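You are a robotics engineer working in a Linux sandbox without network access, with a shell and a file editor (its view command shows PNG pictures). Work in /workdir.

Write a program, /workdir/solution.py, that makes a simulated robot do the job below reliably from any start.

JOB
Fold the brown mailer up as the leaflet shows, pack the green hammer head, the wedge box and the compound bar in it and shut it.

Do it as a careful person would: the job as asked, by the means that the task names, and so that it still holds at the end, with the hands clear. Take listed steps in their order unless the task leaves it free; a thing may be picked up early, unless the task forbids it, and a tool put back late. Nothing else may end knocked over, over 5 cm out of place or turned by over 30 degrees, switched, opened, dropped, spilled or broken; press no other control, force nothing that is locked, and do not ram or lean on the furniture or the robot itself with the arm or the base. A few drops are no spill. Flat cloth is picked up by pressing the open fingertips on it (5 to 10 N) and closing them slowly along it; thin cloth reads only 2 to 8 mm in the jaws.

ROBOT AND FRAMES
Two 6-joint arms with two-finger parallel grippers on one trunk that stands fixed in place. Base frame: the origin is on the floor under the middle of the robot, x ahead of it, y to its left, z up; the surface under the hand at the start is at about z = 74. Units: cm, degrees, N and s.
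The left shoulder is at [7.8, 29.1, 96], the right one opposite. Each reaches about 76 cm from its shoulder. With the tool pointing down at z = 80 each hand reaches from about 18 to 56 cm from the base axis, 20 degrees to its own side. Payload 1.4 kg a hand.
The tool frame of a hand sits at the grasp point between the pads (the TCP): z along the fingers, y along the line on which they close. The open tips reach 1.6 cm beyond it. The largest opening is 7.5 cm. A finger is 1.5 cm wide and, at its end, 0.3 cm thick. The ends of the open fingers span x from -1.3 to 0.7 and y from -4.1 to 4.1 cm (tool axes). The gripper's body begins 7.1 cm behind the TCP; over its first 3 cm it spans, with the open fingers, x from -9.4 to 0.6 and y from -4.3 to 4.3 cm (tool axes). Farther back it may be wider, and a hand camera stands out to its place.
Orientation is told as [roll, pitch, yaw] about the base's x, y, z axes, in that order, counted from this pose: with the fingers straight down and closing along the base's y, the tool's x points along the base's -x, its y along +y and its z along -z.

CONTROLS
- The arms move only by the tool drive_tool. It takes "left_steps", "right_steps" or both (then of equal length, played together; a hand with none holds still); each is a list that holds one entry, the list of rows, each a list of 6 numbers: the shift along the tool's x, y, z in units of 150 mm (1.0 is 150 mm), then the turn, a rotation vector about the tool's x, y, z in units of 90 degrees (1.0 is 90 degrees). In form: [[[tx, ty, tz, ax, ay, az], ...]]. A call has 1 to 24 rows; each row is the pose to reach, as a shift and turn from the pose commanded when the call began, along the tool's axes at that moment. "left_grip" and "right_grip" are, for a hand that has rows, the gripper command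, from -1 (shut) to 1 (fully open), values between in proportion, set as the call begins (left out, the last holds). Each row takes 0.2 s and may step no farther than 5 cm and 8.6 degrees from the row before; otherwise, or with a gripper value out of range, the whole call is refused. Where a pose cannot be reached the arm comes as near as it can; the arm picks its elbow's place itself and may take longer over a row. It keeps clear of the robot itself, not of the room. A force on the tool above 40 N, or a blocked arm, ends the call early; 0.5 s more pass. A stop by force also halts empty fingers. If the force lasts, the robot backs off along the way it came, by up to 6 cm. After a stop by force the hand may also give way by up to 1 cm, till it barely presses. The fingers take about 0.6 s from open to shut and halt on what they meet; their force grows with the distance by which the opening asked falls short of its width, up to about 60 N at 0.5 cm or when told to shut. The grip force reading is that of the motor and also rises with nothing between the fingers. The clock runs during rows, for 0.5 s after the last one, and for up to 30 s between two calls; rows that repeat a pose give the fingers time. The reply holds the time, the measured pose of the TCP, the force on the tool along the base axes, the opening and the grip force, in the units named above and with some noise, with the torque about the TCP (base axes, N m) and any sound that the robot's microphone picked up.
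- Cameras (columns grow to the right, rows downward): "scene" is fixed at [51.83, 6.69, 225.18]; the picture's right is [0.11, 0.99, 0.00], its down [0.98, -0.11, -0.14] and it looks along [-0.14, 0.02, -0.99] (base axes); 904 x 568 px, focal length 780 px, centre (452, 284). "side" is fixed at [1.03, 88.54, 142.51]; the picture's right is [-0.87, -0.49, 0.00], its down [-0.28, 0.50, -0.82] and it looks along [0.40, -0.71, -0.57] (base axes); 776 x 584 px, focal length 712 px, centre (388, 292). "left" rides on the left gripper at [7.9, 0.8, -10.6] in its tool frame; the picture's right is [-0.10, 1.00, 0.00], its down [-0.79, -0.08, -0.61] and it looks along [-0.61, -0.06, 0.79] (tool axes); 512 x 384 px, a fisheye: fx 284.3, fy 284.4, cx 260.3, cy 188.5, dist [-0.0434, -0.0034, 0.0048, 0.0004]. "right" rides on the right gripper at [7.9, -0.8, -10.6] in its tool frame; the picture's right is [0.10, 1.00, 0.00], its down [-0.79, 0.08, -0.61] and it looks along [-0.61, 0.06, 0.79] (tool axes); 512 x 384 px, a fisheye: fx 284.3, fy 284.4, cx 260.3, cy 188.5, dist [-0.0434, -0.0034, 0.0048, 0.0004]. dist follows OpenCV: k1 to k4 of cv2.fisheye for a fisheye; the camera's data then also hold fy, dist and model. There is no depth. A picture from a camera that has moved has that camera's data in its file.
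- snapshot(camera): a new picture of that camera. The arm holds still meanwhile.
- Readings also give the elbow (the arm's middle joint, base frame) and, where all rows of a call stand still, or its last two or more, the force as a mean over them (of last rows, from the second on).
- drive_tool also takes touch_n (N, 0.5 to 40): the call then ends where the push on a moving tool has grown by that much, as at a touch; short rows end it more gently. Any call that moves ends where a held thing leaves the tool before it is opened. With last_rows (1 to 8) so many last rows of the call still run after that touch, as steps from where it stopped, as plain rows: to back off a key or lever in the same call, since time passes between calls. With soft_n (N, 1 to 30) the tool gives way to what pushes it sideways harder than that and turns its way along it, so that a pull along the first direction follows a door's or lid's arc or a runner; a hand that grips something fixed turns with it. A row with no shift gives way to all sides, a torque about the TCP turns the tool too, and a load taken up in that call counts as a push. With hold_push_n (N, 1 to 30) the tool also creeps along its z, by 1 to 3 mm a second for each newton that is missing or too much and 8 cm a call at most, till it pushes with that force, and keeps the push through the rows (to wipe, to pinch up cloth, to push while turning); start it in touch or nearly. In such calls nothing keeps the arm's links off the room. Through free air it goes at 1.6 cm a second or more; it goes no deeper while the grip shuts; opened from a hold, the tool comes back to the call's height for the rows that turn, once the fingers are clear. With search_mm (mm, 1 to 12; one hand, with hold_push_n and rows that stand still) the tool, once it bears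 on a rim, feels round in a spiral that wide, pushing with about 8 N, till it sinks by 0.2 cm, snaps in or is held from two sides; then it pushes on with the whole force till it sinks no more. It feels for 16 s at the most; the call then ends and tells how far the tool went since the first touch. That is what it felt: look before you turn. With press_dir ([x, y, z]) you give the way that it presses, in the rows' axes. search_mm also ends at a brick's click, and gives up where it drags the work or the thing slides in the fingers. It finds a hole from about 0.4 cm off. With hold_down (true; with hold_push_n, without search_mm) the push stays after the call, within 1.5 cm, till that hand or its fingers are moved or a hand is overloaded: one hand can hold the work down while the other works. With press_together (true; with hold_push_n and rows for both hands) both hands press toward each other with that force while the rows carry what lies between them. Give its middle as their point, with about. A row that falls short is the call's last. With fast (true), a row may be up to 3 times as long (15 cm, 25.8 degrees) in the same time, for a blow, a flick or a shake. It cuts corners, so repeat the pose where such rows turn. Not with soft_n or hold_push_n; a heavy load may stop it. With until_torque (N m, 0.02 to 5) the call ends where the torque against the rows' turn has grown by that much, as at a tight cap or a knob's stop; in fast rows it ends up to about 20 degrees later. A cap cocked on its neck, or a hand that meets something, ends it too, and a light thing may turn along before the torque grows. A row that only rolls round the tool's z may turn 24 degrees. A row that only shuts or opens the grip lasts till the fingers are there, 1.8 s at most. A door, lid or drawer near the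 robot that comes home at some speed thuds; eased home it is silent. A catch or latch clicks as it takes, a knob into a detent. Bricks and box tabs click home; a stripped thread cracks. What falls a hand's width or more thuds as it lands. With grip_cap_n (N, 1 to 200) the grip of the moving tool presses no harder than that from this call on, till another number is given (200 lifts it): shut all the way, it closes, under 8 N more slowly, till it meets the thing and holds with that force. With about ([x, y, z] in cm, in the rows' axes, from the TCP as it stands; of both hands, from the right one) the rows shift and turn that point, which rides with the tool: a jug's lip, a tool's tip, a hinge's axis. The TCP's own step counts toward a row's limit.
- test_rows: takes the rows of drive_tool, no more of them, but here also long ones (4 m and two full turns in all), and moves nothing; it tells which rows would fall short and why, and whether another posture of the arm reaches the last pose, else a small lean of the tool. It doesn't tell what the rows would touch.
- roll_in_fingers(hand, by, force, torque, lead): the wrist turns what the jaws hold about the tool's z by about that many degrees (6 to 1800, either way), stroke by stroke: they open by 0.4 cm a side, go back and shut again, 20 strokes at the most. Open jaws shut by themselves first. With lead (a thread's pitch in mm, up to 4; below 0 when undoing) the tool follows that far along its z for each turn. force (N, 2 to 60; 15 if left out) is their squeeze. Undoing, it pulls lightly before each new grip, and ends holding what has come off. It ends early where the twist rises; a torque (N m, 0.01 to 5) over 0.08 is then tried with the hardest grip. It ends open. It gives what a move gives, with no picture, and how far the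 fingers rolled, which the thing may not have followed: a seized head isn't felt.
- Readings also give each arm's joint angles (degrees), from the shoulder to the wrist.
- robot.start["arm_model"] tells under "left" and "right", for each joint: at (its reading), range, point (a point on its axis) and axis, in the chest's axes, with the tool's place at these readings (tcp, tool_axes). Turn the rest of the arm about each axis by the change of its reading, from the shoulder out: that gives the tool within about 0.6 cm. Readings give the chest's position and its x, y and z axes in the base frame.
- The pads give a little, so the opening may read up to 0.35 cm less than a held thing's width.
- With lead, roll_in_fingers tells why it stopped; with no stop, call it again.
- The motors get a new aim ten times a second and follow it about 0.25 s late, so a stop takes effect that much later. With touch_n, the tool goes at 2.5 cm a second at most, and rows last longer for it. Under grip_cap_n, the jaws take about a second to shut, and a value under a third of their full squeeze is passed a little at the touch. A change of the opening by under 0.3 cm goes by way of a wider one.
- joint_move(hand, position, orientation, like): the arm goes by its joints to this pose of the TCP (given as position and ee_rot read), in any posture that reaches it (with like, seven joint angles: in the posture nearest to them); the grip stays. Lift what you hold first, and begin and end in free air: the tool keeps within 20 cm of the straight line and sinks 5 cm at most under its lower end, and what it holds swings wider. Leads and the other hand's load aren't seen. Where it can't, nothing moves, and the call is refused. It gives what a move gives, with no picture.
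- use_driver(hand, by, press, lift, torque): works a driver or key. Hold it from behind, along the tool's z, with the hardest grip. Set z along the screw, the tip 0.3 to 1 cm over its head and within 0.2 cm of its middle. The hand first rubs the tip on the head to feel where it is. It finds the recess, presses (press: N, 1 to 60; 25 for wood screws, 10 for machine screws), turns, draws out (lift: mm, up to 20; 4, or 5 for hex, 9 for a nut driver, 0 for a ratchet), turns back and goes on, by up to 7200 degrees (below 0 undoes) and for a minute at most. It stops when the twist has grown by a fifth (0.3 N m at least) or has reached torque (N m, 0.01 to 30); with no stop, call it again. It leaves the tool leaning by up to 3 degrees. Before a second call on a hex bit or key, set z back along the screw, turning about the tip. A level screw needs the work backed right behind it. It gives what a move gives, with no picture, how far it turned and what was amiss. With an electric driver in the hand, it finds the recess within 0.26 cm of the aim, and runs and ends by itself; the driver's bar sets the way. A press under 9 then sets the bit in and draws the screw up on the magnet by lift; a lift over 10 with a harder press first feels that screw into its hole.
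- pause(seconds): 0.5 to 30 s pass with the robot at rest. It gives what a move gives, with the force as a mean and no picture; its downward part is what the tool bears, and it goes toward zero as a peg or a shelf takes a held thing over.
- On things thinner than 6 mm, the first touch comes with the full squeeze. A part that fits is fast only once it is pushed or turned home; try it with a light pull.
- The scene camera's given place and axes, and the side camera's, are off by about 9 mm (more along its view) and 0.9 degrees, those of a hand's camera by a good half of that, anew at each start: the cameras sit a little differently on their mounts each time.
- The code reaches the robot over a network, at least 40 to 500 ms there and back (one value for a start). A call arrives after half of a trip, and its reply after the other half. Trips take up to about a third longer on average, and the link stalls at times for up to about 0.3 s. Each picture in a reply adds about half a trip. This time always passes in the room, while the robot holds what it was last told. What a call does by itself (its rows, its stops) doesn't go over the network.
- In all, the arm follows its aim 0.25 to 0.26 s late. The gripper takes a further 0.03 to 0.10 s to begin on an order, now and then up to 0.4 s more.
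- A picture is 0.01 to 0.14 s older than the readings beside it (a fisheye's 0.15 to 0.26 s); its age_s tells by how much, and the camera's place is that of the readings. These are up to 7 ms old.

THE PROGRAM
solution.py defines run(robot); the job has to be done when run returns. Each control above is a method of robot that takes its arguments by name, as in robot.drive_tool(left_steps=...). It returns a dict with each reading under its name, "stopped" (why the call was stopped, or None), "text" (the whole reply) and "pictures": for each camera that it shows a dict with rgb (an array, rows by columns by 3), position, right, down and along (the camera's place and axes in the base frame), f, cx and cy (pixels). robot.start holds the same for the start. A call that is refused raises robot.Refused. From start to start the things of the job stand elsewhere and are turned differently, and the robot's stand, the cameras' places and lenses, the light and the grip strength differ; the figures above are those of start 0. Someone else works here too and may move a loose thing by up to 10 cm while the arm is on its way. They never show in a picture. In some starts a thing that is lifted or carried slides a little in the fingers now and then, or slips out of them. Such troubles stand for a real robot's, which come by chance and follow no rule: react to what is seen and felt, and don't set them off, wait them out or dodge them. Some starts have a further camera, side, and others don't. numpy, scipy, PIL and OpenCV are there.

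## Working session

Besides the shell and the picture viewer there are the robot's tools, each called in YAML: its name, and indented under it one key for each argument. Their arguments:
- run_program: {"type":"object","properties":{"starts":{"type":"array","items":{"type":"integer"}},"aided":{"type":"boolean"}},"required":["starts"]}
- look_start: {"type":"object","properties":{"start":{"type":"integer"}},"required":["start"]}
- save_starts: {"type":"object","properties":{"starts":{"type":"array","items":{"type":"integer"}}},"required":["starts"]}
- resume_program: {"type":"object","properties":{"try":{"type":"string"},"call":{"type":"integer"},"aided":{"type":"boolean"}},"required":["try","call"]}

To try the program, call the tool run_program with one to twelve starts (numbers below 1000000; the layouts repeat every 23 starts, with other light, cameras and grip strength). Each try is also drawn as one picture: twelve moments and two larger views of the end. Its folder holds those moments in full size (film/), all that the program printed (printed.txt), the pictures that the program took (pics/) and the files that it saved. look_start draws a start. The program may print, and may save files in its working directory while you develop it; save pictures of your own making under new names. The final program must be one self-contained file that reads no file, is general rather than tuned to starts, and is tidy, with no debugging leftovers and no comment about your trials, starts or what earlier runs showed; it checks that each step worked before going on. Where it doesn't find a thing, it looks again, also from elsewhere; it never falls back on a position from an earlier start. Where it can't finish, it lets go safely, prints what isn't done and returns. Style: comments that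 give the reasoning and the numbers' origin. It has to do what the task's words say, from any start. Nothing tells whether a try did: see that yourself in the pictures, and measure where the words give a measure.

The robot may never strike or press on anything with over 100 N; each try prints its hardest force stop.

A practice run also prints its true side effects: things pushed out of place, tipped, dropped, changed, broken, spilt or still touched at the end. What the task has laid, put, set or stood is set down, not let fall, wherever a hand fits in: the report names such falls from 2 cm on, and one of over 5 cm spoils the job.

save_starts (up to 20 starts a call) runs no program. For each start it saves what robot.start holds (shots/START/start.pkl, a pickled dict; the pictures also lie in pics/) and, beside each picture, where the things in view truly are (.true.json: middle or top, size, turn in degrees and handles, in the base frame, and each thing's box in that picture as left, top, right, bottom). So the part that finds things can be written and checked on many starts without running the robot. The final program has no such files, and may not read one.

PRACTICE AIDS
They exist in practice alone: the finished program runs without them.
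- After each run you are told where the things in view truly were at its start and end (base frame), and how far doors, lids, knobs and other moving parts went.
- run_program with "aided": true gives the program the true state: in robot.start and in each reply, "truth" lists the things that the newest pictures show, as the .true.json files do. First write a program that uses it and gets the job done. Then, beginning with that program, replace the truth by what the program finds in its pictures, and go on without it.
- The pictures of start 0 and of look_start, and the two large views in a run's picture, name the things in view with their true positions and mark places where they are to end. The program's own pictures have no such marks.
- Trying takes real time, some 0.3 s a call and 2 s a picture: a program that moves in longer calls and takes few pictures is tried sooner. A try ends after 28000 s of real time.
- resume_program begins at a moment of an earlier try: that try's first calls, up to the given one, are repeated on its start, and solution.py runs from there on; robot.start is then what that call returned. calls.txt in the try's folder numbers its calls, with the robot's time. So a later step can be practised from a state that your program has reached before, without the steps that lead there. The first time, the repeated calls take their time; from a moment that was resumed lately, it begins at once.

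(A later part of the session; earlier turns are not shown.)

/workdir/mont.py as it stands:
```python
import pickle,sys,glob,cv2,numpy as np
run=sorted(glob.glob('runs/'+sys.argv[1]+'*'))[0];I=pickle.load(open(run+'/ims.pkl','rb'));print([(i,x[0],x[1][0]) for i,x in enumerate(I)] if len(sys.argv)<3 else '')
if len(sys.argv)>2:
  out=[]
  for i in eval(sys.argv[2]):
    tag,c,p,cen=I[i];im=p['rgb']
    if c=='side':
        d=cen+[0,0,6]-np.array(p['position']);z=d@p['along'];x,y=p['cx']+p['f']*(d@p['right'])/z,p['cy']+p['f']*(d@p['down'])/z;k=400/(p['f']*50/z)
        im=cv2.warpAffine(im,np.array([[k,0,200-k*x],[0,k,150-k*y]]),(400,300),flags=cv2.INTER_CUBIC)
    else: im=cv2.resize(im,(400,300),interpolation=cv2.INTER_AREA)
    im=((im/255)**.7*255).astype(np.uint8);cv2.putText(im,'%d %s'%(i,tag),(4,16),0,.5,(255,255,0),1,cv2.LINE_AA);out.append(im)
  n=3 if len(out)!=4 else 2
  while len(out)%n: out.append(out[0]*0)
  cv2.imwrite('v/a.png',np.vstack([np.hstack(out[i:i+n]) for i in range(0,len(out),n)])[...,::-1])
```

resume_program:
  try: "040_start18"
  call: 368
  aided: true

```text
start 18: the program ran to its end; ended at 618 s after 151 calls; force stops 0; side effects: none; picture: runs/042_start18/film.png
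truly, at the start (base frame, cm): brown mailer middle [37.3, -3.6, 74.1], turned -98.0 degrees; green hammer head middle [37.7, 41.1, 75.1], turned 177.0 degrees; brown mailer inside top [37.7, -3.7, 74.3], turned -98.0 degrees; wedge box middle [49.4, -35.2, 74.9], turned -61.0 degrees; compound bar middle [31.2, -35.1, 74.9], turned -4.0 degrees; brown mailer left front ear middle [29.7, 10.3, 74.1], turned to -0.0 degrees (shut 90.0, open 0.0); brown mailer left outer wall middle [39.1, 10.0, 74.1], turned to 0.0 degrees (shut 90.0, open 0.0); brown mailer left wall top middle [39.6, 13.6, 74.1], turned to 0.0 degrees (shut 90.0, open 0.0); brown mailer front wall middle [27.9, -2.3, 74.1], turned to 0.0 degrees (shut 90.0, open 0.0); brown mailer left inner wall middle [40.1, 17.2, 74.1], turned to 0.0 degrees (shut 90.0, open 0.0); brown mailer left back ear middle [48.3, 7.8, 74.1], turned to 0.0 degrees (shut 90.0, open 0.0); brown mailer back wall middle [46.7, -4.9, 74.1], turned to -0.0 degrees (shut 90.0, open 0.0); brown mailer right front ear middle [26.3, -15.0, 74.1], turned to -0.0 degrees (shut 90.0, open 0.0); brown mailer right outer wall middle [35.4, -17.2, 74.1], turned to 0.0 degrees (shut 90.0, open 0.0); brown mailer left lid wing middle [57.6, 5.4, 74.1], turned to 0.0 degrees (shut 90.0, open 0.0); brown mailer lid middle [56.0, -6.2, 74.1], turned to -0.0 degrees (shut 90.0, open 0.0)
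truly, at the end (base frame, cm): brown mailer middle [39.6, -1.0, 74.1], turned -83.0 degrees; green hammer head middle [39.4, 3.5, 75.4], turned 96.0 degrees; brown mailer inside top [40.0, -0.9, 74.3], turned -83.0 degrees; wedge box middle [38.9, -1.9, 75.2], turned 1.0 degrees; compound bar middle [31.2, -35.1, 74.9], turned -4.0 degrees; brown mailer right lid wing middle [40.4, -10.1, 82.4], turned to 90.2 degrees (shut 90.0, open 0.0); brown mailer right wall top middle [40.9, -10.9, 80.9], turned to 81.3 degrees (shut 90.0, open 0.0); brown mailer right front ear middle [37.2, -11.4, 77.6], turned to 89.5 degrees (shut 90.0, open 0.0); brown mailer left lid wing middle [38.2, 8.1, 82.4], turned to 90.8 degrees (shut 90.0, open 0.0); brown mailer left wall top middle [38.4, 9.0, 80.9], turned to 82.1 degrees (shut 90.0, open 0.0); brown mailer right outer wall middle [40.9, -11.2, 77.5], turned to 89.6 degrees (shut 90.0, open 0.0); brown mailer right inner wall middle [40.8, -10.5, 77.7], turned to 98.0 degrees (shut 90.0, open 0.0); brown mailer left front ear middle [34.8, 8.5, 77.6], turned to 89.5 degrees (shut 90.0, open 0.0); brown mailer left outer wall middle [38.4, 9.3, 77.5], turned to 89.6 degrees (shut 90.0, open 0.0); brown mailer left inner wall middle [38.4, 8.6, 77.6], turned to 97.3 degrees (shut 90.0, open 0.0); brown mailer tuck flap middle [33.0, -1.8, 88.0], turned to 35.7 degrees (shut 90.0, open 0.0)
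truly, parts that move: brown mailer left front ear turns from 90 (shut) to 0 (open) degrees: -0 at the start, -0 to 89.5 on the way, 89.5 at the end; brown mailer left outer wall turns from 90 (shut) to 0 (open) degrees: 0 at the start, 0 to 89.6 on the way, 89.6 at the end; brown mailer left wall top turns from 90 (shut) to 0 (open) degrees: 0 at the start, 0 to 82.1 on the way, 82.1 at the end; brown mailer front wall turns from 90 (shut) to 0 (open) degrees: 0 at the start, 0 to 87.1 on the way, 85.2 at the end; brown mailer left inner wall turns from 90 (shut) to 0 (open) degrees: 0 at the start, 0 to 97.4 on the way, 97.3 at the end; brown mailer left back ear turns from 90 (shut) to 0 (open) degrees: 0 at the start, 0 to 89.6 on the way, 89.6 at the end; brown mailer back wall turns from 90 (shut) to 0 (open) degrees: -0 at the start, -0 to 91.2 on the way, 91.1 at the end; brown mailer right front ear turns from 90 (shut) to 0 (open) degrees: -0 at the start, -0 to 89.5 on the way, 89.5 at the end
.3 -89 0) llw=103
  w125 lag [ 0.4  0.1 -0.2] ff [-3.4  0.   0. ] F [-1.5 -1.3  0.4] w 3.98 t492 (39.3 0.3 -89 0) llw=134
  w165 lag [-0.  -0.  -0.2] ff [-2. -0.  0.] F [-3.   1.6  0.5] w 1.31 t495 (39.3 0.3 -89 0) llw=168
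  winged lag [ 0.   0.2 -0.1] ff [0. 0. 0.] F [1.4 3.5 0.6] w 6.48 t498 (39.3 0.3 -89 0) llw=91
ONE WING t505 (39.2 0.3 -89 0) 
  swung lag [ 0.  -0.3 -0.2] ff [0. 0. 0.] F [-2.9  1.2 -1.1] w 0.21 t523 (39.3 0.3 -89 0) rlw=104
  let lag [ 0.2 -0.1 -0.1] ff [0. 0. 0.] F [ 1.7 -2.5 -0.2] w 4.99 t528 (39.3 0.3 -89 0) rlw=54
SWUNG t528 (39.3 0.3 -89 0) 
  w100 lag [ 0.3  0.2 -0.1] ff [-2.7 -0.4  0.6] F [-1.1 -1.4 -0.1] w 6.76 t535 (39.3 0.3 -89 0) rlw=102
  w125 lag [ 0.4  0.2 -0.2] ff [-3.4 -0.   0. ] F [-2.1 -0.1  0.8] w 3.97 t540 (39.3 0.3 -89 0) l=0 lbe=90 rlw=132
  w165 lag [-0.1 -0.1 -0.1] ff [-2.  0.  0.] F [-1.9  0.9 -0.6] w 1.27 t543 (39.3 0.3 -89 0) l=2 rlw=166
  winged lag [ 0.   0.1 -0.1] ff [0. 0. 0.] F [ 2.1  2.2 -0.2] w 6.53 t546 (39.3 0.3 -89 0) rlw=90
  flap lag [-0.2 -0.3 -0.1] ff [-0.   3.2  0. ] F [-1.5  0.5 -2.8] w 0.2 t554 (39.3 0.3 -89 0) bw=86 l=-2 tf=76
  flapped lag [0.1 0.1 0.2] ff [0. 0. 0.] F [ 2.  -0.8  1.1] w 5.04 t559 (39.3 0.3 -89 0) tf=38
READY t566 (39.3 0.2 -89 0) l=2
  s1 lag [-0.1 -0.1  0. ] ff [0. 0. 0.] F [ 0.2 -2.6 -0.2] w 0.01 t575 (39.3 0.2 -89 0) 
  s1 lag [-0.1  0.3  0.5] ff [ 0.  -1.5 -2.2] F [ 2.  -5.4 -1.7] w 0.01 t577 (39.3 0.2 -89 0) bw=88 l=12 tf=46
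  s1 lag [-0.7 -0.2  1.4] ff [-0.  -0.2 -5.3] F [-2.3  2.5 -0.5] w 0.01 t580 (39.3 0.2 -89 0) bw=91 l=20
  s1 lag [-1.1 -0.4  1.8] ff [-0.   1.  -6.8] F [ 1.5 -4.6 -5.3] w 0.01 t582 (39.3 0.2 -89 0) l=30 tf=39
  s1 lag [-1.1  0.2  1.5] ff [-0.   1.2 -6.6] F [-1.7 -0.6 -5.4] w 0.01 t584 (39.3 0.2 -89 0) l=37
  s1 lag [-1.2 -0.8  1.2] ff [ 0.   2.5 -6.2] F [ 0.3 -2.  -0.5] w 0.01 t586 (39.3 0.2 -89 0) 
  s2 lag [-0.8 -3.2 -1.3] ff [-0.   6.2 -2.5] F [-0.1 -0.1 -0.6] w 0.01 t589 (38.8 0 -91 0) l=57
  s2 lag [-0.2  0.7  1.2] ff [ 0.  -2.9 -3.5] F [ 0.4 -3.5 -2.1] w 0.01 t589 (38.8 0 -91 0) 
  s3 lag [-0.2 -4.1 -2.6] ff [ 0.   6.6 -0.8] F [-0.3 -0.1 -1.3] w 0.01 t592 (38.8 0 -91 0) l=69
  s3 lag [-0.3  0.3  0.9] ff [-0.  -1.8 -4. ] F [ 0.7 -5.  -0.4] w 0.01 t592 (38.8 0 -91 0) 
  s4 lag [-0.8  1.1  1.8] ff [ 0.  -1.7 -4.2] F [-0.8 -0.6 -1.4] w 0.01 t596 (38.5 0 -91 0) l=79
  s5 lag [-0.9  0.5  0.7] ff [  0.   0. -18.] F [ -2.1  -1.4 -19.3] w 0.01 t599 (38.5 0 -91 0) l=87 tf=16
SHUT t602 (38.5 -0.1 -91 0) l=70 tf=32
END t606 (39.6 -1 -83 0) l=53 tf=36
```

```bash
cd /workdir; ls; ls src runs; wc -l src/*.py; python3 mont.py 042
```

```text
cal1.pkl
cal1.py
cal2.py
cal3.py
cal4.pkl
cal4.py
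dry.py
e4.py
fit.py
lg.py
mk0.py
mont.py
old
pics
plan.py
runs
selfmodel.pkl
shots
show.py
solution.py
src
start0
t.py
tools.py
twin.py
v
runs:
003_start6
004_start18
004_start6
004_start7
005_start6
006_start6
007_start6
008_start6
009_start6
010_start6
011_start6
012_start7
013_start18
013_start6
013_start7
014_start18
015_start18
015_start6
016_start18
017_start18
018_start18
018_start6
019_start18
020_start18
021_start18
021_start6
022_start18
022_start6
023_start18
023_start6
024_start18
025_start18
026_start18
027_start18
028_start18
029_start18
030_start18
031_start18
032_start18
033_start18
034_start18
035_start18
036_start18
037_start18
038_start18
039_start18
040_start18
041_start18
042_start18

src:
arm.py
dev0.py
dev1.py
fold.py
gap.py
kin.py
  143 src/arm.py
   50 src/dev0.py
   55 src/dev1.py
  490 src/fold.py
   29 src/gap.py
   71 src/kin.py
  838 total
[(0, 'carried', 's'), (1, 'held', 's'), (2, 'propped', 's'), (3, 'propped', 'l'), (4, 'swung', 's'), (5, 'swung', 'l'), (6, 'let', 's'), (7, 'let', 'l'), (8, 'swung', 's'), (9, 'w100', 's'), (10, 'w100', 'l'), (11, 'w125', 's'), (12, 'w125', 'l'), (13, 'w165', 's'), (14, 'w165', 'l'), (15, 'winged', 's'), (16, 'winged', 'l'), (17, 'one wing', 's'), (18, 'swung', 's'), (19, 'swung', 'r'), (20, 'let', 's'), (21, 'let', 'r'), (22, 'swung', 's'), (23, 'w100', 's'), (24, 'w100', 'r'), (25, 'w125', 's'), (26, 'w125', 'r'), (27, 'w165', 's'), (28, 'w165', 'r'), (29, 'winged', 's'), (30, 'winged', 'r'), (31, 'flap', 's'), (32, 'flap', 'r'), (33, 'flapped', 's'), (34, 'flapped', 'r'), (35, 'ready', 's'), (36, 's1', 's'), (37, 's1', 'r'), (38, 's1', 's'), (39, 's1', 'r'), (40, 's1', 's'), (41, 's1', 'r'), (42, 's1', 's'), (43, 's1', 'r'), (44, 's1', 's'), (45, 's1', 'r'), (46, 's1', 's'), (47, 's1', 'r'), (48, 's2',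 's'), (49, 's2', 'r'), (50, 's2', 's'), (51, 's2', 'l'), (52, 's3', 's'), (53, 's3', 'r'), (54, 's3', 's'), (55, 's3', 'l'), (56, 's4', 's'), (57, 's4', 'l'), (58, 's5', 's'), (59, 's5', 'l'), (60, 'shut', 's'), (61, 'end', 's')]
```

```bash
cd /workdir; cat src/fold.py
```

```text
U, V = np.eye(3)[:2]
ZERO = np.zeros(3)


def vec(*parts):
    return np.array(parts, float)


def sin(degrees):
    return np.sin(degrees * RAD)


def cos(degrees):
    return np.cos(degrees * RAD)


def stages(first, last, step):
    return np.linspace(first, last, int(abs(last - first) / step + 0.99) + 1)[1:]


def grip(side=0, front=0, camera=-90, swing=0):
    return turn(UP, -swing) @ turn(U, front) @ turn(V, side) @ turn(UP, camera - 180) @ DOWN


def blend(x, table):
    values = np.array(list(table.values()), float)
    return np.apply_along_axis(lambda column: np.interp(x, list(table), column), 0, values)


class Folder(Rig):
    def frame(self, h):
        return turn(UP, self.yaw) * [-SIGN[h], 1, 1]

    def way(self, h, place, axes, force=ZERO, step=2.5, finger=0):
        B = self.frame(h)
        arm, force = B @ axes[:, 1] * finger, B @ force
        return Way(self.centre + B @ place - arm, B @ axes * [1, -SIGN[h], 1], np.r_[force, np.cross(arm, force)], step)

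    def go(self, h, *ways, **options):
        self.move({h: [self.way(h, *w) for w in ways]}, **options)

    def fly(self, h, *way):
        self.jump(h, self.way(h, *way))

    def lag(self, h):
        return self.frame(h).T @ (self.aim[h].place - self.tip(h)[0])

    def park(self, h):
        self.jump(h, Way(vec(28, 36 * SIGN[h], 96), DOWN))

    def insist(self, h, most, within=0.2, tries=3):
        for _ in range(tries):
            if norm(self.lag(h)) < within:
                break
            force = self.load(h)
            force *= min(1, most / norm(force))
            self.move({h: [self.aim[h]._replace(wrench=np.r_[force, self.aim[h].wrench[3:]])]})
        return norm(self.lag(h))

    def trace(self, h, *ways, most=5, **options):
        extra = ZERO
        for way in ways:
            way = self.way(h, *way)
            self.move({h: [way._replace(wrench=way.wrench + np.r_[extra, ZERO])]}, **options)
            self.log(h)
            self.follow()
            extra = 0.3 * extra + 0.7 * (self.load(h) - way.wrench[:3])
            extra *= min(1, most / norm(extra))
        return norm(self.lag(h))

    def bearing(self, h):
        p, R = self.tip(h)
        return p * [1, 1, 0], np.degrees(np.arctan2(R[1, 1], R[0, 1]))

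    def attach(self, h):
        p, yaw = self.bearing(h)
        self.held = h, turn(UP, -self.yaw) @ (self.centre - p), self.yaw - yaw

    held = None

    def follow(self):
        if self.held:
            h, offset, twist = self.held
            p, yaw = self.bearing(h)
            self.yaw = (yaw + twist + 180) % 360 - 180
            self.centre = p + turn(UP, self.yaw) @ offset

    def hold(self, h, u, v, axes, force=18, height=0.3):
        p = vec(u, v, height)
        self.go(h, (p + 1.5 * UP, axes), (p + 0.8 * UP, axes), width=0)
        p = p + self.lag(h) * [1, 1, 0]
        self.go(h, (p, axes, ZERO, 0.4), (p, axes, -2 * UP), (p, axes, -force * UP))

    def lift(self, h, by=8):
        p, R = self.aim[h][:2]
        self.move({h: [Way(p, R), Way(p + by * UP, R)]})

    def nip(self, h, crease, out, depth, camera, to=33, pitch=0, squeeze=10, strokes=1, press=18):
        axis = np.cross(out, UP)
        upright = grip(camera=camera)
        upright = turn(upright[:, 1], pitch) @ upright
        inner = -np.sign(upright[:, 1] @ out)
        root = vec(*crease, 0.28) - 0.4 * out

        def at(angle, force=0, share=1.05, z=0, step=2.5):
            R = turn(axis, angle - 2.2) @ upright
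            finger = inner * width * (share - 0.5)
            return root + shift + z * UP - inner * R[:, 1] * width * (1 - share), R, -force * UP, step, finger

        width, shift = min(7.5, depth + 0.9), ZERO
        self.fly(h, *at(0, z=6))
        for _ in range(strokes):
            self.go(h, at(0, z=1.5), at(0, z=0.8), width=width, grip_cap_n=200)
            shift = self.lag(h) * [1, 1, 0]
            self.go(h, at(0, step=0.4), at(0, press, 0.77))
            self.go(h, *[at(0, press, s) for s in (0.8, 0.82, 0.85, 0.9)], width=depth - 1.3, grip_cap_n=10)
            width = self.opening(h)
            self.go(h, *[at(a, press) for a in (1, 2, 3, 5, 8, 12)])
            angle = 12
            if self.opening(h) > depth - 0.8:
                angle = to
                self.go(h, *[at(a, press) for a in stages(12, to, 3)], width=depth - 1.3, grip_cap_n=squeeze)
            self.note("nip", h)
            width = min(7.5, depth + 0.9)
            self.go(h, at(angle, press), at(angle / 2 + 4, press * 0.7, 1), at(8, 6, 1), at(8), at(4, z=1.5), width=width, grip_cap_n=200)
        self.lift(h, 4)

    def pinch(self, angle, u=5, force=0, moment=0, r=2.5, h="right"):
        way = self.way(h, (u, -6.15 - r * cos(angle), 0.14 + r * sin(angle)), grip(28, 90 - angle, 0), -force * UP)
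        return way._replace(wrench=way.wrench + np.r_[ZERO, self.frame("right") @ (-moment * U)])

    def take_front(self, h, angle, u=5, force=12):
        self.jump(h, self.pinch(82, u + 2, r=12, h=h))
        self.move({h: [self.pinch(angle, u + 1, r=8.5, h=h)]}, width=7, rest=1)
        self.move({h: [self.pinch(angle, u, h=h)]})
        self.go(h, width=0, rest=1)
        self.move({h: [self.pinch(87, u, force, 6, h=h)]})

    def leave_front(self, h, u=5):
        self.follow()
        self.held = None
        self.move({h: [self.pinch(85, u, h=h)]})
        self.move({h: [self.pinch(85, u, h=h)] * 2 + [self.pinch(85, u + 2, r=12, h=h)]}, width=4.5)

    def front_wall(self):
        h, u = "right", 4
        R = grip(28, 22, 0)

        def at(angle, force, push, bite=1.7):
            edge = vec(u, -6.15 - 6.7 * cos(angle), 6.7 * sin(angle))
            return edge + bite * vec(0, sin(22), -cos(22)), R, force * vec(0, cos(push), sin(push)), 1, 3

        self.nip(h, (4, -6.15), -V, 6.7, 0, squeeze=15, strokes=2)
        self.see("front nip")
        self.go(h, ((u, -14, 5), R, ZERO, 2.5, 3), width=6)
        holder = grip(35, 0, 0)
        self.fly("left", (4, 1.5, 6), holder)
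        self.hold("left", 4, 1.5, holder, 20)
        self.go(h, ((u, -14, 1.2), R, ZERO, 2, 3), ((u, -14, 0.2), R, ZERO, 0.4, 3), ((u, -13.7, 0.1), R, -1.5 * UP, 1, 3), ((u, -12.1, 0.1), R, vec(0, 3, -1.5), 0.6, 3))
        self.note("down", h)
        brace = self.aim["left"]._replace(wrench=self.aim["left"].wrench + np.r_[self.frame(h) @ (-4 * V), ZERO])
        self.move({h: [self.way(h, *at(*x)) for x in ((15, 6, 5), (20, 8, 22), (25, 8, 35), (32, 8, 35), (40, 8, 33), (50, 7.5, 28), (64, 7, 18))], "left": [brace]})
        self.note("hooked", h)
        self.go(h, at(78, 8, 12), at(88, 8, 0), at(95, 8, -8))
        self.insist(h, 12, 0.8, 1)
        self.note("up", h)
        self.go(h, at(80, 4, 10), at(60, 1, 20), at(35, 0, 0, 1))
        self.lift("left", 9)
        self.park("left")
        self.lift(h, 5)
        self.see("front up")
        self.park(h)
        h = "left"
        self.take_front(h, 68, force=2)
        self.move({h: [self.pinch(a, 5, 4, 30, h=h) for a in stages(90, 131, 7)]})
        self.note("over", h)
        self.move({h: [self.pinch(110, 5, 3, 15, h=h), self.pinch(85, h=h)]})
        self.see("front wall")

    def carry(self, h, centre, yaw):
        self.centre, self.yaw = vec(*centre, TABLE), yaw
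        self.move({h: [self.pinch(85, h=h)]})
        self.see("carried")

    def tilt(self, h, angle=4.5):
        way, B = self.pinch(85, h=h), self.frame(h)
        R, pivot = B @ turn(V, angle) @ B.T, self.centre + B @ (24.5 * U)
        self.move({h: [way, Way(pivot + R @ (way.place - pivot), R @ way.axes)]})

    def behind(self, angle, r=20.2, share=1, out=0):
        R = grip(*blend(angle, {10: (58, 0, -90, 5), 50: (58, 0, -90, -5), 90: (58, 0, -85, -18), 112: (38, -25, -45, -8), 130: (15, -22, -28, 0), 155: (10, -8, -25, 0)}))
        along, normal = vec(0, cos(angle), sin(angle)), vec(0, -sin(angle), cos(angle))
        gap = np.interp(angle, [0, 15, 90, 150], [-0.5, 1.2, 0.5, 0.2])
        place = vec(np.interp(angle, [20, 80, 120], [6.5, 5.5, 4]) + out, 6.15, 0.14) + r * along - gap * normal
        return place, R, share * np.interp(angle, [133, 160], [38, 66]) / r * normal, 1.8

    def back_wall(self):
        at = self.behind
        place, R = at(0)[:2]
        self.fly("right", place + (8, 0, 8), R)
        self.tilt("left", 6)
        self.go("right", (place + (6, 0, 1.2), R), (place + (5, 0, 0), R, ZERO, 0.6), (place, R, ZERO, 1), width=0)
        self.note("under", "right")
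        self.leave_front("left")
        self.see("left")
        steep = grip(12, 12, 0)
        self.fly("left", (1, -0.5, 12), steep)
        self.go("left", width=0, rest=1)
        self.hold("left", 1, 0.5, steep)
        self.go("right", at(8, share=0.5), *[at(a) for a in stages(8, 82, 10)])
        self.note("up", "right")
        self.go("right", at(70, share=0.6), at(58, share=0.3), at(46, share=0))
        self.see("down")

    def crease_back(self, to=160):
        at = self.behind
        flat = grip(34, 5, -150)
        self.lift("left", 9)
        self.fly("left", (16, -0.5, 10), flat)
        self.hold("left", 15, -0.5, flat, 20)
        self.go("right", at(58, share=0.3), at(70, share=0.6), at(85), at(100), at(112, 17), at(120, 13))
        self.trace("right", at(122, 10), at(118, 8, 0.8), at(114, 6.5, 0.7), at(112, 5.3, 0.6), at(112, 5.3, 0.6))
        self.note("slid", "right")
        self.trace("right", *[at(a, 5.3) for a in stages(112, to, 10)], at(to, 5.3))
        self.note("over", "right")
        self.go("right", at(145, 5.3, 0.6), at(128, 5.3, 0.5), at(112, 5.3, 0.3), at(100, 5.5, 0.1), at(80, 6, 0), at(80, 6, 0, 14))
        self.see("off")
        self.park("right")
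        self.lift("left", 9)
        self.see("back wall")

    def ear(self, h, end, to=147):
        def at(angle, force=2):
            along, normal = vec(cos(angle), -end * sin(angle), 0), vec(-sin(angle), -end * cos(angle), 0)
            leans = {-40: (38, -4, -90), 0: (42, -12, -90), 35: (42, -3, -115), 70: (30, 16, -148), 130: (26, 26, -163)} if end > 0 else {-10: (25, 18, -150), 55: (33, 18, -148), 125: (35, 4, -157)}
            z = blend(angle, {-15: 1.3, 50: 1.9, 147: 1.6}) if end > 0 else 2.8
            return vec(10, 6.15 * end, z) + 4.3 * along - 0.55 * normal, grip(*blend(angle, leans)), force * normal, 1.5

        first = at(-50 if end > 0 else -35, 0)
        self.fly(h, first[0] + (9, -2, 6), first[1])
        self.go(h, (first[0] + (6, 0, 2), first[1]), first, at(-35, 0), at(-15, 0), width=0)
        self.note("ear0", h)
        self.trace(h, *[at(a) for a in stages(0, to, 15)], at(to), most=4)
        self.note("ear", h)
        self.go(h, at(125, 1), at(100, 0), ((15, 0, 6), at(55)[1]), ((20, 0, 9), at(55)[1]))
        self.follow()
        self.note("eared", h)

    def on_side(self, wall, roll=0, width=6.8, share=1):
        def along(angle):
            return vec(cos(angle), 0, sin(angle))

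        total = wall + roll
        top = min(90, max(roll / 2, 1.5 * roll - 60))
        gap, r = blend(total, {0: (0, 3.7), 20: (0.45, 3.7), 90: (0.45, 4.6), 180: (0.2, 4.9), 270: (0.2, 5.4)})
        place = vec(10.32, -1, 0.14) + 6.7 * along(wall) + 0.68 * along(wall + top) + r * along(total) - gap * along(total + 90)
        side, pitch, force, push = blend(total, {0: (58, 8, 2.5, 90), 25: (58, 16, 2.5, 115), 50: (51, 25, 2.5, 140), 90: (40, 25, 2.5, 180), 105: (37, 25, 5, 200),
                                                 145: (28, 25, 5, 244), 180: (20, 25, 5, 262), 225: (8, 25, 6, 275), 250: (0, 25, 6, 270), 270: (0, 25, 0, 270)})
        return place, grip(side) @ turn(V, -pitch), share * force * along(push), 1.3, width / 2

    def raise_side(self, h):
        at, holder = self.on_side, OTHER[h]
        R = at(0)[1]
        self.fly(h, (27, -1, 7), R)
        anchor = self.pinch(87, 5, 12, 6, h=holder)
        self.tilt(holder)
        self.go(h, ((27, -1, 2.2), R), ((26, -1, 1.1), R, ZERO, 0.5), ((22.5, -1, 1.1), R, ZERO, 1), width=0)
        self.note("under", h)
        self.move({holder: [anchor._replace(wrench=np.zeros(6)), anchor]})
        self.follow()
        self.go(h, *[at(a, width=0) for a in stages(0, 45, 9)])
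        self.go(h, *[at(a) for a in stages(50, 90, 10)], width=6.8)
        self.note("up", h)
        self.trace(h, *[at(90, a) for a in stages(0, 55, 14)])
        self.note("half", h)

    def lock_side(self, h):
        at = self.on_side
        self.go(h, *[at(90, a) for a in stages(55, 95, 10)])
        self.note("level", h)
        self.trace(h, *[at(90, a, 5.8) for a in stages(95, 128, 11)], width=5.8)
        self.trace(h, at(90, 143, 4.2), at(90, 150, 4.2), width=4.2)
        self.note("down", h)
        self.go(h, at(90, 160, 2.8), at(90, 170, 1.8), at(90, 180, 1), width=0, grip_cap_n=200, rest=3)
        self.note("shut", h)
        self.seat(h)

    def seat(self, h):
        R = self.on_side(90, 180)[1]
        self.go(h, ((10, -1, 1.4), R), ((10, -1, 1.3), R, -10 * UP), ((10, -1, 1), R, -20 * UP), width=0, grip_cap_n=10)
        self.note("pressed", h)
        self.go(h, ((10, -1, 1.4), R))
        self.go(h, ((10, -1, 1.4), R), ((10, -1, 1.5), R), ((10, -1, 10), R), width=6, grip_cap_n=200)
        self.see("side wall")

    def behind_lid(self, angle, force=0, out=0, step=2.5):
        return vec(7.5 + out, 6.65 + 11 * cos(angle), 11 * sin(angle)), grip(58), -force * V, step

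    def prop(self, h):
        at, clear = self.behind_lid, ((22, 0, 14), grip(45))
        self.fly(h, *clear)
        self.go(h, at(64, out=12), at(62), at(72), at(90, 1, step=0.7), width=0)
        self.note("propped", h)
        self.go(h, at(76, step=0.7), at(70, out=12), clear)

    def ears(self, h):
        self.take_front(OTHER[h], 70)
        self.see("held")
        self.attach(OTHER[h])
        self.ear(h, 1)
        self.ear(h, -1)

    def sides(self):
        self.ears("left")
        self.park("left")
        self.leave_front("right")
        self.park("right")
        self.ears("right")
        self.carry("left", (40, 1), -90)
        self.attach("left")
        self.sides2()

    def sides2(self):
        self.raise_side("right")
        self.move({"left": [self.pinch(90, 5, 2, 10, h="left")]})
        self.note("eased", "left")
        self.held = None
        self.move({"left": [self.pinch(88, h="left")] * 2 + [self.pinch(88, 7, r=12, h="left")]}, width=4.5)
        self.note("let go", "right")
        self.prop("left")
        self.take_front("left", 80, force=4)
        self.move({"left": [self.pinch(90, 5, 4, 10, h="left")]})
        self.note("front", "left")
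        self.lock_side("right")
        self.park("right")
        self.leave_front("left")
        self.park("left")
        self.see("first")
        self.take_front("right", 85)
        self.see("held")
        self.attach("right")
        self.raise_side("left")
        self.lock_side("left")
        self.park("left")
        self.see("sides")

    def on_lid(self, lid, u, s, out=0):
        return vec(u, 6.15, 6.85) + turn(U, lid) @ (0, out, s)

    def lean(self):
        return self.ang["l"] + 1.55 * (self.ang["bw"] - 90)

    def swing_wing(self, h, to=105):
        def at(angle, moment=0, out=0):
            R = grip(42, 0, 0, angle)
            way = self.way(h, self.on_lid(0, 9.2, 7.6) + turn(UP, -angle) @ (3.4 * U) - out * R[:, 2], R)
            return way._replace(wrench=np.r_[ZERO, SIGN[h] * moment * UP])

        self.jump(h, at(0, out=7))
        self.move({h: [at(0, out=6), at(0)]}, width=7.5, grip_cap_n=200)
        self.go(h, width=0, rest=2)
        self.move({h: [at(a, 22) for a in stages(0, to, 8)]})
        self.note("swung", h)
        self.move({h: [at(to - 20, 12), at(58)]})
        self.move({h: [at(58)] * 2 + [at(58, out=7)]}, width=5)
        self.note("let", h)

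    def squeeze_wing(self, h):
        R = grip(66, 0, 0, 8)
        rest = self.ang["l"] + 2 * (self.ang["bw"] - 90)

        def at(angle, width=6.8, share=1):
            force, lean = blend(angle, {50: (0, 0), 75: (2, 1), 100: (4.5, -1), 130: (4.5, -3)})
            along, normal = vec(cos(angle), -sin(angle), 0), vec(-sin(angle), -cos(angle), 0)
            push = force * share * vec(normal[0], min(normal[1], 0), 0)
            return self.on_lid(rest + lean, 9.2, 6.8) + 4.4 * along - 0.3 * normal + width / 2 * turn(UP, -8) @ V, R, push, 1.5

        self.fly(h, at(50)[0] + (6, 0, 1), R)
        self.go(h, at(50), at(70), width=6.8, grip_cap_n=200)
        self.trace(h, at(85), at(100), most=3)
        self.note("w100", h)
        self.trace(h, at(113, 6), at(125, 6), width=6, most=3)
        self.trace(h, at(130, 4), width=4, most=3)
        self.note("w125", h)
        self.go(h, (self.on_lid(rest - 2, 6.4, 6.8, -0.6), R, -2 * U, 1), width=1.3, rest=2)
        self.note("w165", h)
        place = at(100, 6.5)[0]
        self.go(h, at(130, 5, 0), (place, R), (place + (8, 0, 2), R), width=6.5)
        self.note("winged", h)

    def wing(self, h):
        self.swing_wing(h)
        self.see("swung")
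        self.squeeze_wing(h)

    def bend_flap(self, h, to=70):
        def at(angle, moment=0, out=0):
            R = grip(55, angle, 0)
            way = self.way(h, self.on_lid(-3 - angle / 14, 4, 12) + turn(U, angle) @ (3 * UP) - out * R[:, 2], R)
            return way._replace(wrench=np.r_[self.frame(h) @ (moment / 10 * V), self.frame("right") @ (moment * U)])

        self.jump(h, at(0, out=9))
        self.move({h: [at(0, out=8), at(0)]}, width=7.5)
        self.go(h, width=0, rest=2)
        self.move({h: [at(a, 32) for a in stages(0, to, 8)]})
        self.note("flap", h)
        self.move({h: [at(to - 20, 16), at(to / 2)]})
        self.move({h: [at(to / 2)] * 2 + [at(to / 2, out=9)]}, width=5)
        self.note("flapped", h)

    def shut(self):
        def at(lid, flap, share=1, r=4.2, s=6.5):
            R, moment = turn(U, lid + flap), 28 * share
            excess = moment * (r + 12 * cos(flap)) / r - 33
            force = R @ vec(0, -moment / r, -max(excess, 0) / (12 * sin(flap)))
            lean = np.interp(lid + flap, [40, 90, 175], [0, 5, 20])
            u, gap = blend(lid, {0: (6, 2), 12: (4, 1.2), 30: (0, 0.5)})
            return {"right": self.way("right", self.on_lid(lid, 0, 12) + R @ (0, 0.4, r), grip(48, lean, 0), force, 1.2),
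                    "left": self.way("left", self.on_lid(lid, u, s, gap), grip(56), (lid > 25) * turn(U, lid) @ V * min(excess, 0) / s, 1.2)}

        def both(*states):
            self.move({h: [at(*state)[h] for state in states] for h in SIGN}, width=0)

        self.fly("left", self.on_lid(0, 20, 9, 3), grip(55))
        self.go("left", (self.on_lid(0, 6, 7, 2.5), grip(56)), width=0)
        lid, flap = self.lean(), self.ang["tf"]
        way = at(lid, flap, 0)["right"]
        self.jump("right", way._replace(place=way.place + 4 * UP))
        self.go("right", width=0, rest=2)
        for state in ((lid, flap, 0), (3, flap + 14, 0.4), (9, 60, 0.75), (12, 72), (14, 85), (17, 95)):
            both(state)
            self.note("s1", "right")
        both((22, 100), (30, 104), (40, 107), (50, 108))
        self.note("s2", "right")
        self.note("s2", "left")
        both((58, 108), (66, 107))
        self.note("s3", "right")
        self.note("s3", "left")
        way = at(66, 100, 0)["right"]
        self.move({"right": [way, way._replace(place=way.place + self.frame("right") @ (3, -3, 3))], "left": [at(68, 108)["left"]]})
        self.note("s4", "left")
        R = grip(45, 0, -90)
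        self.go("left", *[(self.on_lid(a, 0, 6.5, 0.4), R, -f * UP, 0.7) for a, f in ((75, 10), (82, 13), (90, 18))], rest=2)
        self.note("s5", "left")
        self.lift("left", 5)
        self.see("shut")

    def pack(self, h, name, u):
        centre, along, width = self.items[name]
        if along @ (centre - self.arm[h].foot) > 0:
            along = -along
        R = turn(UP, np.degrees(np.arctan2(along[1], along[0])) + 90) @ grip(0, 25)
        p = vec(*centre[:2], TABLE + 0.35)
        self.jump(h, Way(p + 8 * UP, R))
        self.move({h: [Way(p + 3 * UP, R), Way(p, R, step=0.7)]}, width=7.5)
        self.go(h, width=0, grip_cap_n=40, rest=4)
        self.note("got", h)
        self.move({h: [Way(p + 12 * UP, R)]})
        self.note("lifted", h)
        R = grip(0, 25)
        self.go(h, ((u, 0, 11), R))
        self.go(h, ((u, 0.3, 3), R), ((u, 0.3, 0.55), R, ZERO, 0.6))
        self.note("set", h)
        self.go(h, width=self.opening(h) + 1.1, rest=2)
        self.go(h, ((u, 0, 10), R))
        self.see("packed")
        print(self.items[name][0] - self.centre)

    def finish(self):
        self.take_front("right", 86)
        self.carry("right", (39, 0), -90)
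        self.move({"right": [self.pinch(87, 5, 14)]})
        self.see("held")
        self.prop("left")
        self.wing("left")
        self.park("left")
        self.leave_front("right")
        self.park("right")
        self.see("one wing")
        self.take_front("left", 86)
        self.move({"left": [self.pinch(87, 5, 14, h="left")]})
        self.wing("right")
        self.bend_flap("right")
        self.leave_front("left")
        self.park("left")
        self.see("ready")
        assert min(self.ang["llw"], self.ang["rlw"]) > 85
        self.shut()
```

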